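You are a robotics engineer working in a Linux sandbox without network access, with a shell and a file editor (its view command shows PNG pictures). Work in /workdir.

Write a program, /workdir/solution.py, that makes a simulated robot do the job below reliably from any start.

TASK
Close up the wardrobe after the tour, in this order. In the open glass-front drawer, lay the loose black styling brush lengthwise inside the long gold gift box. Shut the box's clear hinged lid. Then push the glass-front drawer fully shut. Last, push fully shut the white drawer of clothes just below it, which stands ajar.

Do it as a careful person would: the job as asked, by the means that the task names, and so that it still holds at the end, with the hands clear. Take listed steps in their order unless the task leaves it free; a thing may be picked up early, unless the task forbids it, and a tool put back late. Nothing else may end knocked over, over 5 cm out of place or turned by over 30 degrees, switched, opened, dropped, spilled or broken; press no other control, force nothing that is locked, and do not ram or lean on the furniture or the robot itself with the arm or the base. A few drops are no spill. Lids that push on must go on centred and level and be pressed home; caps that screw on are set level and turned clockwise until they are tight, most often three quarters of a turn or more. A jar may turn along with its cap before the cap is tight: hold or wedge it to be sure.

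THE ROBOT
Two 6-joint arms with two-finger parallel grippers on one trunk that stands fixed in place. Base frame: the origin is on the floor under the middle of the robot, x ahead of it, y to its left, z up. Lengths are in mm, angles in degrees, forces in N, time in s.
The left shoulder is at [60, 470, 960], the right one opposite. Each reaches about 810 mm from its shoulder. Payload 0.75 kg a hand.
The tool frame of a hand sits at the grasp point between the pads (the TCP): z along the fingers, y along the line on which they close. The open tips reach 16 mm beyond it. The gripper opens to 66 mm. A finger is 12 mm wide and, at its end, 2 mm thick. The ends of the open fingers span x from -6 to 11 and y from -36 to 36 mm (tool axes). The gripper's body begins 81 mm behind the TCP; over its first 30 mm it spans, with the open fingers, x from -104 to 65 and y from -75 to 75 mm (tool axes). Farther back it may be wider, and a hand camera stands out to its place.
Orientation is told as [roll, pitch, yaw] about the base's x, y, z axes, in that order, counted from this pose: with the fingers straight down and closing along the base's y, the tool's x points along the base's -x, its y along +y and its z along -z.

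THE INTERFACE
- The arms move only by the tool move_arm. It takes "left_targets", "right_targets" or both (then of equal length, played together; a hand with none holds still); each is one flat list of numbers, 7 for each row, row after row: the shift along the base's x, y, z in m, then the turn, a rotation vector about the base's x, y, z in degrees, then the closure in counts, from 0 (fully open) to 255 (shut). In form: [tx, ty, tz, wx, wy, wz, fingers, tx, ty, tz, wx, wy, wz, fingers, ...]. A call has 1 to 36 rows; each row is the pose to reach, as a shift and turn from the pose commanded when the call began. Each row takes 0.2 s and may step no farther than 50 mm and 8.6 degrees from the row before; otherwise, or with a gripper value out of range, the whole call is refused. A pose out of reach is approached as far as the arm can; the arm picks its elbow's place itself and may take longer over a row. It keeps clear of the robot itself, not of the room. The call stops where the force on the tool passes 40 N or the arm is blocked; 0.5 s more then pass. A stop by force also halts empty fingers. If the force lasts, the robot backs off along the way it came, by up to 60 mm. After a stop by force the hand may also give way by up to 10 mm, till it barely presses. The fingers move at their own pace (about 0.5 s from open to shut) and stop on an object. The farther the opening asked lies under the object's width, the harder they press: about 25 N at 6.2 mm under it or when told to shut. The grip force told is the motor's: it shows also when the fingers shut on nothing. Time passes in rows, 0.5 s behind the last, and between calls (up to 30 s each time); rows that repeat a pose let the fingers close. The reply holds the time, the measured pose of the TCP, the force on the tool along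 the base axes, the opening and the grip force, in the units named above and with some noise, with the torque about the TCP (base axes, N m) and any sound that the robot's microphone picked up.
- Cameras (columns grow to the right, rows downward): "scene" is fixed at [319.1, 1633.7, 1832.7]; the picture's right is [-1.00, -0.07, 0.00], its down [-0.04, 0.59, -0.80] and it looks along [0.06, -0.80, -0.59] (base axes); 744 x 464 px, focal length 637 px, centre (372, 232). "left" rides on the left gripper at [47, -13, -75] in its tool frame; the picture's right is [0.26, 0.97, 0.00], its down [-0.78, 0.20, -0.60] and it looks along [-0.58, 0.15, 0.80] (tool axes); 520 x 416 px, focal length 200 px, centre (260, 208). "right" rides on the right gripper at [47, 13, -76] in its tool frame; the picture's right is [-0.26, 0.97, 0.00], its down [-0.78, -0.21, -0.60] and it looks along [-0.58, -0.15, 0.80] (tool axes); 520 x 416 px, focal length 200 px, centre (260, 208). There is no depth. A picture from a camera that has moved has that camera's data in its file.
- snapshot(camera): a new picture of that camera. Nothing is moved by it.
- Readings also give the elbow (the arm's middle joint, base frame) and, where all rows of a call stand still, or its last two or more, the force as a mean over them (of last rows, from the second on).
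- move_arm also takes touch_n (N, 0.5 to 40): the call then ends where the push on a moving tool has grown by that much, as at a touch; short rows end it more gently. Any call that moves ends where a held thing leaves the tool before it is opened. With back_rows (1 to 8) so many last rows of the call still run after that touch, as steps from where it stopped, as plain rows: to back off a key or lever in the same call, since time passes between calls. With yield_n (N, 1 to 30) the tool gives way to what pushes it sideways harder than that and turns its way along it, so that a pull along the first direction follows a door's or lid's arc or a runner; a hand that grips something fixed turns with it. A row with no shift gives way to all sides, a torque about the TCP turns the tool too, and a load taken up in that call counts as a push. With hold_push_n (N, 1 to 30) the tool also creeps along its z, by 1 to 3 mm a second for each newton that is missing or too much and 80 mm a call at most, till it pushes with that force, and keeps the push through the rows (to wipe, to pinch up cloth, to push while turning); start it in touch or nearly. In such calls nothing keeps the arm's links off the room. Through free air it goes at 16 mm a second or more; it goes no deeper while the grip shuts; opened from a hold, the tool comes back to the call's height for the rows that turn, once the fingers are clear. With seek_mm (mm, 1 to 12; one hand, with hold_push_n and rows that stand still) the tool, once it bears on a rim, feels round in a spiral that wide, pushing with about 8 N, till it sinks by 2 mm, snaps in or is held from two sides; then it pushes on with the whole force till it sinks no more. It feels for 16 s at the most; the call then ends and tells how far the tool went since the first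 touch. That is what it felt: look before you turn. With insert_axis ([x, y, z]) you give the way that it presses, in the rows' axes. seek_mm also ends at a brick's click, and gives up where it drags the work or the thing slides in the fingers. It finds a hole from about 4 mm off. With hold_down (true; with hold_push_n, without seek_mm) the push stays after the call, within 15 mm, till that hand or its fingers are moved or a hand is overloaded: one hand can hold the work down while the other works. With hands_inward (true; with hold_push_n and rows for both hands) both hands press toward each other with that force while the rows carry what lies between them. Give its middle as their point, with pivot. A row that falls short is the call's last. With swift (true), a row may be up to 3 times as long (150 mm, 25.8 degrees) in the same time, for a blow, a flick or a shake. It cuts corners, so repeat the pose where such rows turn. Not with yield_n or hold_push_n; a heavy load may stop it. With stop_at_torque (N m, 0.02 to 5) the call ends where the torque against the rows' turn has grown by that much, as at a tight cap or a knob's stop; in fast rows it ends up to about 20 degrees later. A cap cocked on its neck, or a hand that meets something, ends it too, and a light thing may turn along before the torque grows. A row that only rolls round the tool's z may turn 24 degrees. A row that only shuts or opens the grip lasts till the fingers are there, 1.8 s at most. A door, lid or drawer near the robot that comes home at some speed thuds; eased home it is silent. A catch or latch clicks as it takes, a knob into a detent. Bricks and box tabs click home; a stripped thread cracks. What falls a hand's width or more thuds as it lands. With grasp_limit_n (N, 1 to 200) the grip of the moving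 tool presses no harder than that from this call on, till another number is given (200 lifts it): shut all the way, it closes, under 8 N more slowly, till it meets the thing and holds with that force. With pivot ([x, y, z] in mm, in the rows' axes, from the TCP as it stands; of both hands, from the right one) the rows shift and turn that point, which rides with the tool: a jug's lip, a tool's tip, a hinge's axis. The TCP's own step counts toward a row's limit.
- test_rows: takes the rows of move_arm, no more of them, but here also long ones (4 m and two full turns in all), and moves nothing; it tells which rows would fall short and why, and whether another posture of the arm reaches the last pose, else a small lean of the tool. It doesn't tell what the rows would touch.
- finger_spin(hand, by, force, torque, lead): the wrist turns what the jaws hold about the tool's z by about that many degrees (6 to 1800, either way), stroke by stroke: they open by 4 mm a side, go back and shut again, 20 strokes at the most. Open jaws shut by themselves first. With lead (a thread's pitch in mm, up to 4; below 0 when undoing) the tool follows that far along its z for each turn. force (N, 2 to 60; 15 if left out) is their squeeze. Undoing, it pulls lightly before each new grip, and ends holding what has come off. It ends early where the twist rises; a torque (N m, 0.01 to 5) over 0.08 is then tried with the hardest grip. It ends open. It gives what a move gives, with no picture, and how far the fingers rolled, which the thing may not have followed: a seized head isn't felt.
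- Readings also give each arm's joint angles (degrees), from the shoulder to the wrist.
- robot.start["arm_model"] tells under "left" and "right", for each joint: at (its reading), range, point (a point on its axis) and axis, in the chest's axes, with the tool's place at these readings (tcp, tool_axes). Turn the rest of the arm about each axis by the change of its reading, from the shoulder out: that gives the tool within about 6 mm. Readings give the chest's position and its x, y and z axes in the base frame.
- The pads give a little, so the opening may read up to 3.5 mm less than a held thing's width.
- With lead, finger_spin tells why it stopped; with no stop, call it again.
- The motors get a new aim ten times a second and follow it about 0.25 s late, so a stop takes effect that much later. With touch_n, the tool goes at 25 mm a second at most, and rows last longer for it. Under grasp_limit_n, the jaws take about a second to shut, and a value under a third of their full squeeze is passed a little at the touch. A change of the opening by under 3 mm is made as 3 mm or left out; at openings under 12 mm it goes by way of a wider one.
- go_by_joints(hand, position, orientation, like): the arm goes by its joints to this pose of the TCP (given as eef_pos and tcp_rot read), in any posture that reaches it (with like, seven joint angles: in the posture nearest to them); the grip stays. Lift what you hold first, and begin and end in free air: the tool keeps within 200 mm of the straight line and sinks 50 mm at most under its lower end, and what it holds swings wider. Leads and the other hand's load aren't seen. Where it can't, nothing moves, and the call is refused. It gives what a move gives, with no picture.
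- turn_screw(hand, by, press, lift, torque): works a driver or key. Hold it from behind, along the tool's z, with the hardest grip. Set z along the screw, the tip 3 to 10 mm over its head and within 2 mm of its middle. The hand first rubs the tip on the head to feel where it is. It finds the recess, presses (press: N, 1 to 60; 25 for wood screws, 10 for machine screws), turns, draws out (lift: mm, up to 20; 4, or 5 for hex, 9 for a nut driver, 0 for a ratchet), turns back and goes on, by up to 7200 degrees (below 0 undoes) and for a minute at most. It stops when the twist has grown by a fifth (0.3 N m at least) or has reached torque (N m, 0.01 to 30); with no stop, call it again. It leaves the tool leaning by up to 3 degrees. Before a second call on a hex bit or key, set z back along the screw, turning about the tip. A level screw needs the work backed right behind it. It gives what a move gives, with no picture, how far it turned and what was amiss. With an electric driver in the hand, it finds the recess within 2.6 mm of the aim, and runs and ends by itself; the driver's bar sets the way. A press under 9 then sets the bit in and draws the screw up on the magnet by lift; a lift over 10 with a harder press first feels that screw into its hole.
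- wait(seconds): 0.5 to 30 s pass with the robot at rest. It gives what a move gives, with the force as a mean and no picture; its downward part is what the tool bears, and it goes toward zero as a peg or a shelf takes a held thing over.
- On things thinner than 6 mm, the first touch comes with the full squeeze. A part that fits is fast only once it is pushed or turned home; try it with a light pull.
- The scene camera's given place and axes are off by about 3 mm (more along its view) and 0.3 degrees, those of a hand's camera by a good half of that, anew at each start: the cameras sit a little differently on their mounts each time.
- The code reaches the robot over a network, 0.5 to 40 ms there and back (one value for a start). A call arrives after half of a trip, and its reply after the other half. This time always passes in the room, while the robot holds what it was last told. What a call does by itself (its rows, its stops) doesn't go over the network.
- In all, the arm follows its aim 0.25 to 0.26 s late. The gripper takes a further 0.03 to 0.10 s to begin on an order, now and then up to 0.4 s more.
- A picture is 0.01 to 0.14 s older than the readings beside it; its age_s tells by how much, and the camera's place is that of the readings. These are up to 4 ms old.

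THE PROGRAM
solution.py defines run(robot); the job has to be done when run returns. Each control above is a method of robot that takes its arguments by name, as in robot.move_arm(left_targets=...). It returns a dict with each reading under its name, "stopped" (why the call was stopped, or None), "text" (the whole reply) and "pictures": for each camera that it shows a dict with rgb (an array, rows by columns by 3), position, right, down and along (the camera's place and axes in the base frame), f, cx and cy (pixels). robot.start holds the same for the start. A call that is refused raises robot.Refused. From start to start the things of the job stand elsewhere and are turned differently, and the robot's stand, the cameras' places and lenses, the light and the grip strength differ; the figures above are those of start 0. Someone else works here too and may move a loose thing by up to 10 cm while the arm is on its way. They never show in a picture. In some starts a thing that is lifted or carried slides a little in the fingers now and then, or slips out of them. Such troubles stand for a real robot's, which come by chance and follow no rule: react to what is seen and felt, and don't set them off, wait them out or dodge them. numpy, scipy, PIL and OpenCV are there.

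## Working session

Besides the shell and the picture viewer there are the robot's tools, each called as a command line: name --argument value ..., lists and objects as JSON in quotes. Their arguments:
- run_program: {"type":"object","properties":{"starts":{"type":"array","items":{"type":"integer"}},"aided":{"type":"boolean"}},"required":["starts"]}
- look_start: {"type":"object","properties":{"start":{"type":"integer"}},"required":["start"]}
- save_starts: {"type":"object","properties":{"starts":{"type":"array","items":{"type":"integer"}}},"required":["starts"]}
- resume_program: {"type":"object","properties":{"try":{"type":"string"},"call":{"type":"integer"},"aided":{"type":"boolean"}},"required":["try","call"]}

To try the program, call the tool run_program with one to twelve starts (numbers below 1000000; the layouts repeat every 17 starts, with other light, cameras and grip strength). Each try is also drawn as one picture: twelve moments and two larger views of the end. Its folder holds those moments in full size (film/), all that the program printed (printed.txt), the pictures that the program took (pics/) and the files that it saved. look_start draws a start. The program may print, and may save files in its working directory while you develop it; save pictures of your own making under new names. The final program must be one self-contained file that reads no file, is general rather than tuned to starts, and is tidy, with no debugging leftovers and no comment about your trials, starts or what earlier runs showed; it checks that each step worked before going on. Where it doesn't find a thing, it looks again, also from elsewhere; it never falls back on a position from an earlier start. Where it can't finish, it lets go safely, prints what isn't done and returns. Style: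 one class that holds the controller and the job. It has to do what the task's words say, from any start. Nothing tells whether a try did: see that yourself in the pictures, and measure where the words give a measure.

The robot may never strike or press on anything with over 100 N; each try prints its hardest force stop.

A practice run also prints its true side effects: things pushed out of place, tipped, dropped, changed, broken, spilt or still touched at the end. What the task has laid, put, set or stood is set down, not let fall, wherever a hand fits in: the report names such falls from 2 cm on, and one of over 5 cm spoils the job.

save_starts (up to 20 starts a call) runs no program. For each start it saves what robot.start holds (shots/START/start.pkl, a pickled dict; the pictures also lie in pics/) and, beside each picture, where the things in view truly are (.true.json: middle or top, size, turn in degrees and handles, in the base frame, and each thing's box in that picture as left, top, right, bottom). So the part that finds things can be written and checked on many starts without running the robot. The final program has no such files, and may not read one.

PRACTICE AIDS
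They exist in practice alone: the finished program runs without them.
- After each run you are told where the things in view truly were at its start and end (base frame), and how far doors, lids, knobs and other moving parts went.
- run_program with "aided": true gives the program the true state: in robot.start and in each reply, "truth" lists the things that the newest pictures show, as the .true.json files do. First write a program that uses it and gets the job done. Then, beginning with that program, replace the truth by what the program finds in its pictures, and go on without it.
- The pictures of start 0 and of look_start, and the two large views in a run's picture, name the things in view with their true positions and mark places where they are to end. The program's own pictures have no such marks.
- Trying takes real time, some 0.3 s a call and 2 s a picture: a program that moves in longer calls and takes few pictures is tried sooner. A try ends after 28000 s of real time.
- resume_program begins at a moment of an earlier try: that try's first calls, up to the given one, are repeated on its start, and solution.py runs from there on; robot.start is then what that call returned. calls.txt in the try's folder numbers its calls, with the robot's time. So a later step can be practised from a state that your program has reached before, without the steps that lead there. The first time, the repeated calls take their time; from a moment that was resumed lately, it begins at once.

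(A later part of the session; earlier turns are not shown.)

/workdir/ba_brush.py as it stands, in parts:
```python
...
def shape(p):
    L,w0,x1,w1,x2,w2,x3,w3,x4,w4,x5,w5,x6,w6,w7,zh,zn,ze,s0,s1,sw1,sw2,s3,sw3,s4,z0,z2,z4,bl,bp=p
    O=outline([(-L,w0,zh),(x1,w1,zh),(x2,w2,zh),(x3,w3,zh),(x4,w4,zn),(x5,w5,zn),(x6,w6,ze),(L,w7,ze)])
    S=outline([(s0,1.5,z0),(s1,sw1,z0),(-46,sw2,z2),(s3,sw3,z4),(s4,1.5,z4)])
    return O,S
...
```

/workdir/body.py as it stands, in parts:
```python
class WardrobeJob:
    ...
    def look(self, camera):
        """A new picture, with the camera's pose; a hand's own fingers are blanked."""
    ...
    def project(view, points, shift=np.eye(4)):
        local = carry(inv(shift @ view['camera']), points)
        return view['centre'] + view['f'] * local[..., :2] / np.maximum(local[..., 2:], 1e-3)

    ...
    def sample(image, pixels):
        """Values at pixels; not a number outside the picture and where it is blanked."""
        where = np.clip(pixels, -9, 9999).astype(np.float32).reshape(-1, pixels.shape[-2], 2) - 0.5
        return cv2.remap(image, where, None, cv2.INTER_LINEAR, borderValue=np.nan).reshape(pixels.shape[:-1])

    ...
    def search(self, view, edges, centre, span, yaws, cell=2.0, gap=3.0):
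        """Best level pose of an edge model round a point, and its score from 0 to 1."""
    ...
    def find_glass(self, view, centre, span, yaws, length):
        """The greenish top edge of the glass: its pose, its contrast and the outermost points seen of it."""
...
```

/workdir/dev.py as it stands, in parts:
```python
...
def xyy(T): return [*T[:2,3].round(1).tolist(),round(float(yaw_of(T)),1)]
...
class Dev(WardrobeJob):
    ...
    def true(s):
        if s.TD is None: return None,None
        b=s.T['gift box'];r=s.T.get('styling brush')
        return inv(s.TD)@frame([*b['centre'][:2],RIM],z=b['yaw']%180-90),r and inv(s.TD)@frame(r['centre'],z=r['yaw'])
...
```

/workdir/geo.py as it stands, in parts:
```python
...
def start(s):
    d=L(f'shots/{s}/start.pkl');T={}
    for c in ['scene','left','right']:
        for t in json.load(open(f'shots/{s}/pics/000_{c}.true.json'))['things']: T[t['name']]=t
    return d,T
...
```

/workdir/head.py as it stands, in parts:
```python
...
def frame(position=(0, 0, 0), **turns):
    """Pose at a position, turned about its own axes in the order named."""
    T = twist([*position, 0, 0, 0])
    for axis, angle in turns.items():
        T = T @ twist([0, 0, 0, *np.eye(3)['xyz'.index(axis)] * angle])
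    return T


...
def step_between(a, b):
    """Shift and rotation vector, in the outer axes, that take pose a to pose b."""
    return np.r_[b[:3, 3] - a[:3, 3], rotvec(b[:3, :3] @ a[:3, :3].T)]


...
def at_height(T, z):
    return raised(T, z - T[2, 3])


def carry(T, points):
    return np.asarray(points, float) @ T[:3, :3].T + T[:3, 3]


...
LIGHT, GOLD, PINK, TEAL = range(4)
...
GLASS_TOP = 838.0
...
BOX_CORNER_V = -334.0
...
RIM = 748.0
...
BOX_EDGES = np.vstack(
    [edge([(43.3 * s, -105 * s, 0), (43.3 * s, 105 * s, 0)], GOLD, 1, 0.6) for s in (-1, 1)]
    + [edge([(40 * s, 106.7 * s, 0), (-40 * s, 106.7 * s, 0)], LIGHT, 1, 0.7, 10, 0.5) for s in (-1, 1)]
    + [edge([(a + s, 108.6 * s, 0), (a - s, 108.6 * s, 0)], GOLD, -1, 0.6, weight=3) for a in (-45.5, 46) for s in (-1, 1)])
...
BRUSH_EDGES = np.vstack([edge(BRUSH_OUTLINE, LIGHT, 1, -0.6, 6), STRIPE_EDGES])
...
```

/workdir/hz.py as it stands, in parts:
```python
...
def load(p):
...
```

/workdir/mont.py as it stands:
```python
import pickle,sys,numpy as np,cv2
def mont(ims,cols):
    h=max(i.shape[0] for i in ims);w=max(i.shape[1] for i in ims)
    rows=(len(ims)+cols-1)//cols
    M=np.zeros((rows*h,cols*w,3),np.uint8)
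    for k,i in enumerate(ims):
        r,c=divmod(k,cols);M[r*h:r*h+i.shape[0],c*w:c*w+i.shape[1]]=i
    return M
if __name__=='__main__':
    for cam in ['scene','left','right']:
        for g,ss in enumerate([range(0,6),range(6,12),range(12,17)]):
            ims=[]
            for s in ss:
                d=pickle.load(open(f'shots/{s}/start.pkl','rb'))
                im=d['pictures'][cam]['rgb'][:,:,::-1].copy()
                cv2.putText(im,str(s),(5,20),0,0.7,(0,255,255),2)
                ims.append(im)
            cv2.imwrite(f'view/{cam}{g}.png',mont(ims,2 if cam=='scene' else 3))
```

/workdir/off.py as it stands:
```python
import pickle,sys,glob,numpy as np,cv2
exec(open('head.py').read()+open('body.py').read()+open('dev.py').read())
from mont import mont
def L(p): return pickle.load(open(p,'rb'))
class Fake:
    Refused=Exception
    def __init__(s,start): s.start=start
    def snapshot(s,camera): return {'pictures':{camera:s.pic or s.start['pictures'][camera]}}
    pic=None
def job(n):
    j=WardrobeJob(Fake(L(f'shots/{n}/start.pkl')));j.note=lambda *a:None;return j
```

```bash
cd /workdir && cat > ev5.py <<'E'
from off import *
import json
np.set_printoptions(precision=1,suppress=True,linewidth=200)
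for n in map(int,sys.argv[2:]):
    T={}
    for c in('left','right','scene'): T.update({t['name']:t for t in json.load(open(f'shots/{n}/pics/000_{c}.true.json'))['things']})
    t=T['glass-front drawer'];o=np.array(t['handles'][0],float);c=np.array(t['centre']);a=np.degrees(np.arctan2(*(c-o)[1::-1]));o[2]=0;TD=frame(o,z=a)@frame((2,0,0))
    j=job(n);view=j.look(sys.argv[1])
    glass,contrast,_=j.find_glass(view,(280,250),130,np.arange(-14,14.1,0.5),420)
    if glass is None: print(n,'none');continue
    D=at_height(glass,0);view['camera']=inv(D)@view['camera']
    box,s1=j.search(view,BOX_EDGES,(100,-250,RIM),(70,300),range(-9,10,3))
    br,s2=j.search(view,BRUSH_EDGES,(105,box[1,3]+400,705),(80,250),range(0,360,6))
    D2=D@frame((0,box[1,3]-BOX_CORNER_V,0))
    tb=inv(TD)@frame(T['gift box']['centre']);tr=inv(TD)@frame(T['styling brush']['centre'],z=T['styling brush']['yaw'])
    print(n,n%17,'c %.3f box %.2f brush %.2f'%(contrast,s1,s2),'D',step_between(TD,D2)[[0,1,5]],'boxu %.1f'%(box[0,3]-tb[0,3]),'brush',step_between(tr,inv(D2)@D@br)[[0,1,5]],'true',xyy(tr),t['now'],T.get('sweater drawer',{}).get('now'),T['gift box lid']['now'])
E
OMP_NUM_THREADS=1 python ev5.py scene $(seq 102 121) > o1.txt & OMP_NUM_THREADS=1 python ev5.py scene $(seq 0 16) | cut -c1-100 > o2.txt; wait; cat o1.txt o2.txt
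```

```text
102 0 c 0.022 box 0.66 brush 0.84 D [-1.3 -0.9  0.2] boxu 1.2 brush [ 2.3  7.4 -2.2] true [90.7, 40.6, -99.8] 360.0 90.0 110.0
103 1 c 0.055 box 0.78 brush 0.66 D [-4.6 -5.4 -0.2] boxu 4.2 brush [2.1 5.6 1.2] true [72.9, 50.4, -109.2] 360.0 None 110.0
104 2 c 0.041 box 0.75 brush 0.65 D [ 0.6 -5.8 -0.2] boxu -0.8 brush [ 2.2  5.  -0.8] true [76.8, 49.0, 126.8] 360.0 None 110.0
105 3 c 0.025 box 0.60 brush 0.71 D [ 0.8 -4.3 -0.2] boxu 0.9 brush [ 5.7  3.5 -4.8] true [117.3, 108.5, 106.8] 360.0 None 110.0
106 4 c 0.067 box 0.82 brush 0.48 D [-2.3  0.8 -0.4] boxu 3.8 brush [ 5.  -4.2 -2.6] true [94.0, 66.2, -75.4] 360.0 None 110.0
107 5 c 0.008 box 0.67 brush 0.62 D [ 3.  36.8 -0.1] boxu 1.2 brush [  2.2 -38.2   1.6] true [124.8, 14.2, -91.6] 360.0 None 110.0
108 6 c 0.046 box 0.69 brush 0.69 D [-0.1 19.1 -0.2] boxu 0.9 brush [  2.9 -16.1   1.2] true [100.1, 78.1, 64.8] 360.0 None 110.0
109 7 c 0.035 box 0.66 brush 0.59 D [4.2 1.2 0. ] boxu 1.0 brush [ 3.   4.7 -0.5] true [70.0, 67.3, 114.5] 360.0 None 110.0
110 8 c 0.032 box 0.69 brush 0.57 D [-2.4  4.4 -0.1] boxu 2.2 brush [ -0.1 -14.5   0.6] true [75.1, 44.5, -96.6] 360.0 90.0 110.0
111 9 c 0.023 box 0.75 brush 0.61 D [-2.4  2.6 -0.3] boxu 2.0 brush [ 5.4  3.2 -3.7] true [75.6, 46.8, 105.7] 360.0 None 110.0
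112 10 c 0.036 box 0.73 brush 0.73 D [-5.5 17.4 -0. ] boxu 0.5 brush [ 1.  -9.4  1. ] true [104.0, 35.4, -115.0] 360.0 None 110.0
113 11 c 0.010 box 0.70 brush 0.62 D [48.4 -3.7  0.1] boxu -55.3 brush [-47.5  11.2  -7.1] true [122.5, 88.8, 85.1] 360.0 None 111.2
114 12 c 0.055 box 0.68 brush 0.59 D [6.1 0.8 0.1] boxu 2.0 brush [ 8.8  3.7 -6.6] true [110.2, 72.3, 102.6] 360.0 None 110.0
115 13 c 0.014 box 0.61 brush 0.70 D [-11.1  -3.6  -0.5] boxu 2.2 brush [ 2.8  3.8 -1. ] true [88.2, 82.2, 127.0] 360.0 None 110.0
116 14 c 0.032 box 0.74 brush 0.69 D [-5.8 41.4 -0.1] boxu 1.5 brush [  0.1 -37.8   0.6] true [114.9, -6.2, -102.6] 360.0 None 110.0
117 15 c 0.014 box 0.73 brush 0.62 D [-1.6 -9.3  0.3] boxu -0.8 brush [1.3 9.4 2.2] true [81.7, 58.6, -92.2] 360.0 None 110.0
118 16 c 0.021 box 0.80 brush 0.57 D [-1.9 -2.6 -0.4] boxu 1.6 brush [ 8.9 14.7  5.9] true [96.1, 55.3, -113.9] 360.0 None 110.0
119 0 c 0.041 box 0.82 brush 0.61 D [-6.4  7.6 -0.3] boxu 3.2 brush [ 0.3 -0.6 -2.2] true [90.7, 40.6, -99.8] 360.0 None 110.0
120 1 c 0.056 box 0.57 brush 0.57 D [-4.9  8.6 -0. ] boxu 1.1 brush [4.3 1.4 1. ] true [72.7, 50.6, -109.0] 360.0 None 110.0
121 2 c 0.036 box 0.77 brush 0.56 D [ 0.4  8.2 -0.2] boxu -0.8 brush [  2.2 -21.   -0.8] true [76.8, 49.0, 126.8] 360.0 90.0 110.0
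0 0 c 0.027 box 0.66 brush 0.67 D [  4.9 -21.5   0.2] boxu 1.2 brush [ 0.3 11.4 -2.2] true [90.7, 40
1 1 c 0.009 box 0.80 brush 0.81 D [ -2.1 -11.2  -0. ] boxu 1.1 brush [2.3 9.4 1. ] true [72.7, 50.6,
2 2 c 0.021 box 0.78 brush 0.66 D [  4.6 -21.7   0.3] boxu -0.8 brush [ 4.2  7.  -0.8] true [76.8, 4
3 3 c 0.037 box 0.70 brush 0.67 D [-1.2 -2.3 -0.2] boxu 0.9 brush [1.7 6.5 1.2] true [117.3, 109.5, 
4 4 c 0.039 box 0.71 brush 0.71 D [ 0.8 10.6  0.1] boxu -0.2 brush [ 3.  -8.2  3.4] true [94.0, 66.2
5 5 c 0.043 box 0.69 brush 0.65 D [ 1.8 40.7 -0.1] boxu 1.2 brush [  4.2 -32.2   1.6] true [124.8, 1
6 6 c 0.023 box 0.71 brush 0.49 D [-0.8 -7.2  0.3] boxu -1.1 brush [0.9 5.9 1.2] true [100.1, 78.1, 
7 7 c 0.061 box 0.69 brush 0.70 D [ 1.6 -1.5  0.5] boxu -0.8 brush [ 3.   6.7 -0.5] true [70.0, 67.3
8 8 c 0.049 box 0.75 brush 0.65 D [-6.4  2.6 -0.6] boxu 2.2 brush [-0.1 -0.5  0.6] true [75.1, 44.5,
9 9 c 0.035 box 0.66 brush 0.65 D [-4.8 13.9  0.2] boxu 2.0 brush [  7.4 -10.8  -3.7] true [75.6, 46
10 10 c 0.043 box 0.69 brush 0.76 D [ 0.9 -8.3 -0. ] boxu 2.5 brush [3.  4.6 1. ] true [104.0, 35.4,
11 11 c 0.047 box 0.63 brush 0.65 D [ 2.1 -3.4  0.1] boxu -1.3 brush [ 0.5 -0.8 -1.1] true [122.5, 8
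12 12 c 0.019 box 0.77 brush 0.67 D [-2.9  0.4  0.1] boxu 0.0 brush [ 0.8  3.7 -0.6] true [110.2, 72
13 13 c 0.016 box 0.76 brush 0.57 D [ -4.6 -15.8  -0.5] boxu 2.2 brush [ 4.8  5.8 -1. ] true [88.2, 
14 14 c 0.024 box 0.77 brush 0.65 D [ 2.3 -7.   0.4] boxu -0.5 brush [2.1 8.2 0.6] true [114.9, -6.2
15 15 c 0.040 box 0.63 brush 0.73 D [ 3.6 -0.8  0.3] boxu 1.2 brush [1.3 3.4 2.2] true [81.7, 58.6, 
16 16 c 0.028 box 0.73 brush 0.67 D [ -5.  -13.   -0.4] boxu 1.6 brush [ 2.9 10.7 -0.1] true [96.1, 
```

```bash
cd /workdir && python - <<'E'
from off import *
ims=[]
for n in (113,107,115,117):
    j=job(n);v=j.look('scene');rgb=j.robot.start['pictures']['scene']['rgb']
    a=rgb[130:464,240:500,::-1];t=np.clip((v['maps'][TEAL][130:464,240:500]+.04)/.14*255,0,255).astype(np.uint8)
    ims.append(cv2.resize(np.hstack([a,cv2.cvtColor(t,cv2.COLOR_GRAY2BGR)]),None,fx=1.5,fy=1.5,interpolation=cv2.INTER_CUBIC))
cv2.imwrite('v.png',mont(ims,2))
E
```

```text
(no output)
```

View /workdir/v.png

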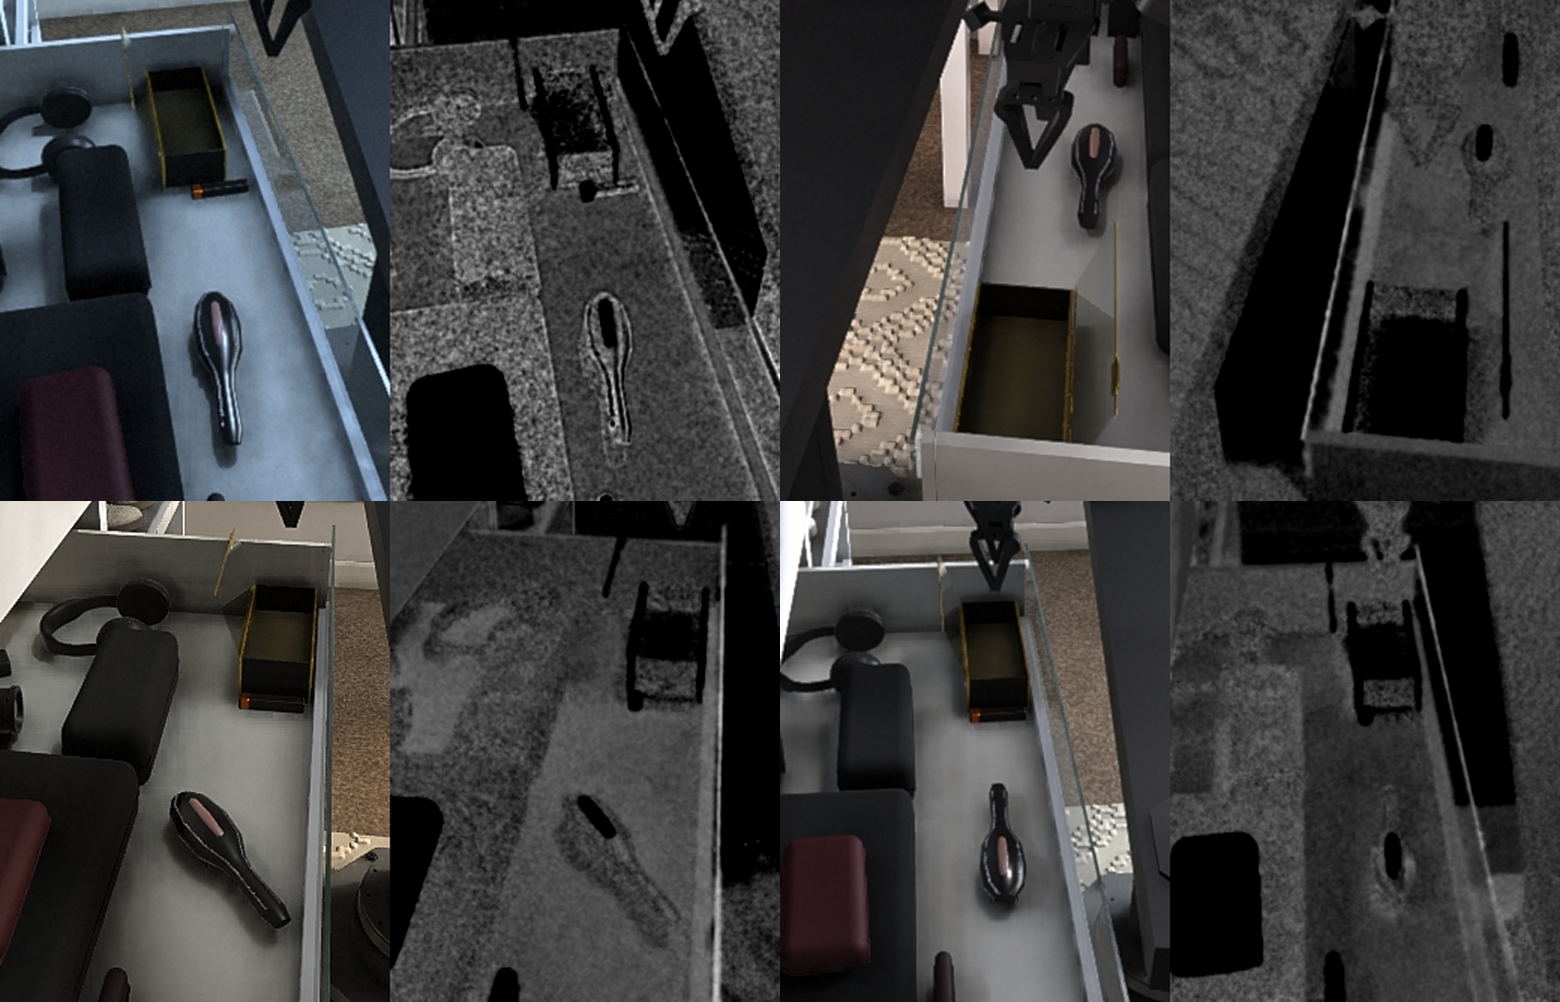

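```bash
cd /workdir && cat > ev6.py <<'E'
from off import *
import json
np.set_printoptions(precision=3,suppress=True,linewidth=200)
def truth(n):
    T={}
    for c in('left','right','scene'): T.update({t['name']:t for t in json.load(open(f'shots/{n}/pics/000_{c}.true.json'))['things']})
    t=T['glass-front drawer'];o=np.array(t['handles'][0],float);c=np.array(t['centre']);a=np.degrees(np.arctan2(*(c-o)[1::-1]));o[2]=0;return frame(o,z=a)@frame((2,0,0))
R=[]
for n in [*range(17),*range(102,122)]:
    TD=truth(n);j=job(n);view=j.look('scene');span=130
    us, vs = np.arange(-span - 8, span + 8.5), np.arange(-420, 421, 4.0)
    grid = np.stack(np.meshgrid(us, vs, [0.0], indexing='ij'), -1)[:, :, 0];S=[];OK=[]
    for yaw in np.arange(-14,14.1,.5):
        T = frame((280,250, GLASS_TOP), z=yaw)
        teal = j.sample(view['maps'][TEAL], j.project(view, carry(T, grid)))
        strips = teal[16:], teal[8:-8], teal[:-16];seen = np.isfinite(sum(strips));cnt=np.maximum(seen.sum(1), 25)
        inner, line, outer = (np.where(seen, strip, 0).sum(1) / cnt for strip in strips)
        loc=np.where(seen,strips[1]-np.maximum(strips[0],strips[2]),0).sum(1)/cnt
        r=line-np.maximum(inner,outer);m=line-(inner+outer)/2
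        V=[np.minimum(r,line+.01),np.minimum(r,line+.025),r,loc,np.minimum(loc+.005,line+.025)]
        S.append([np.convolve(x*np.minimum(seen.sum(1) / 50, 1) ** 0.5,np.ones(k)/k,'same') for x in V for k in (5,)])
        e=np.array([carry(inv(TD)@T,np.c_[us[8:-8],np.full(len(us)-16,v),np.zeros(len(us)-16)])[:,0] for v in(-300,300)]);OK.append(np.abs(e).max(0))
    S=np.array(S);OK=np.array(OK)
    R.append([[S[:,k][OK<14].max(),S[:,k][OK>25].max()] for k in range(S.shape[1])])
R=np.array(R)
for k in range(R.shape[1]): print(k,'true low',np.sort(R[:,k,0])[:6],'false high',np.sort(R[:,k,1])[-4:],'margin',np.sort(R[:,k,0]-R[:,k,1])[:4])
E
python ev6.py
```

```text
0 true low [0.002 0.008 0.009 0.014 0.014 0.016] false high [0.014 0.015 0.019 0.02 ] margin [-0.008  0.001  0.001  0.002]
1 true low [0.014 0.014 0.021 0.023 0.023 0.024] false high [0.014 0.015 0.024 0.025] margin [0.004 0.006 0.008 0.012]
2 true low [0.014 0.014 0.021 0.023 0.026 0.027] false high [0.014 0.015 0.024 0.025] margin [0.004 0.006 0.008 0.017]
3 true low [0.012 0.013 0.019 0.022 0.022 0.026] false high [0.011 0.012 0.023 0.024] margin [0.004 0.011 0.013 0.021]
4 true low [0.016 0.018 0.023 0.024 0.024 0.027] false high [0.016 0.017 0.028 0.029] margin [0.003 0.008 0.01  0.011]
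```

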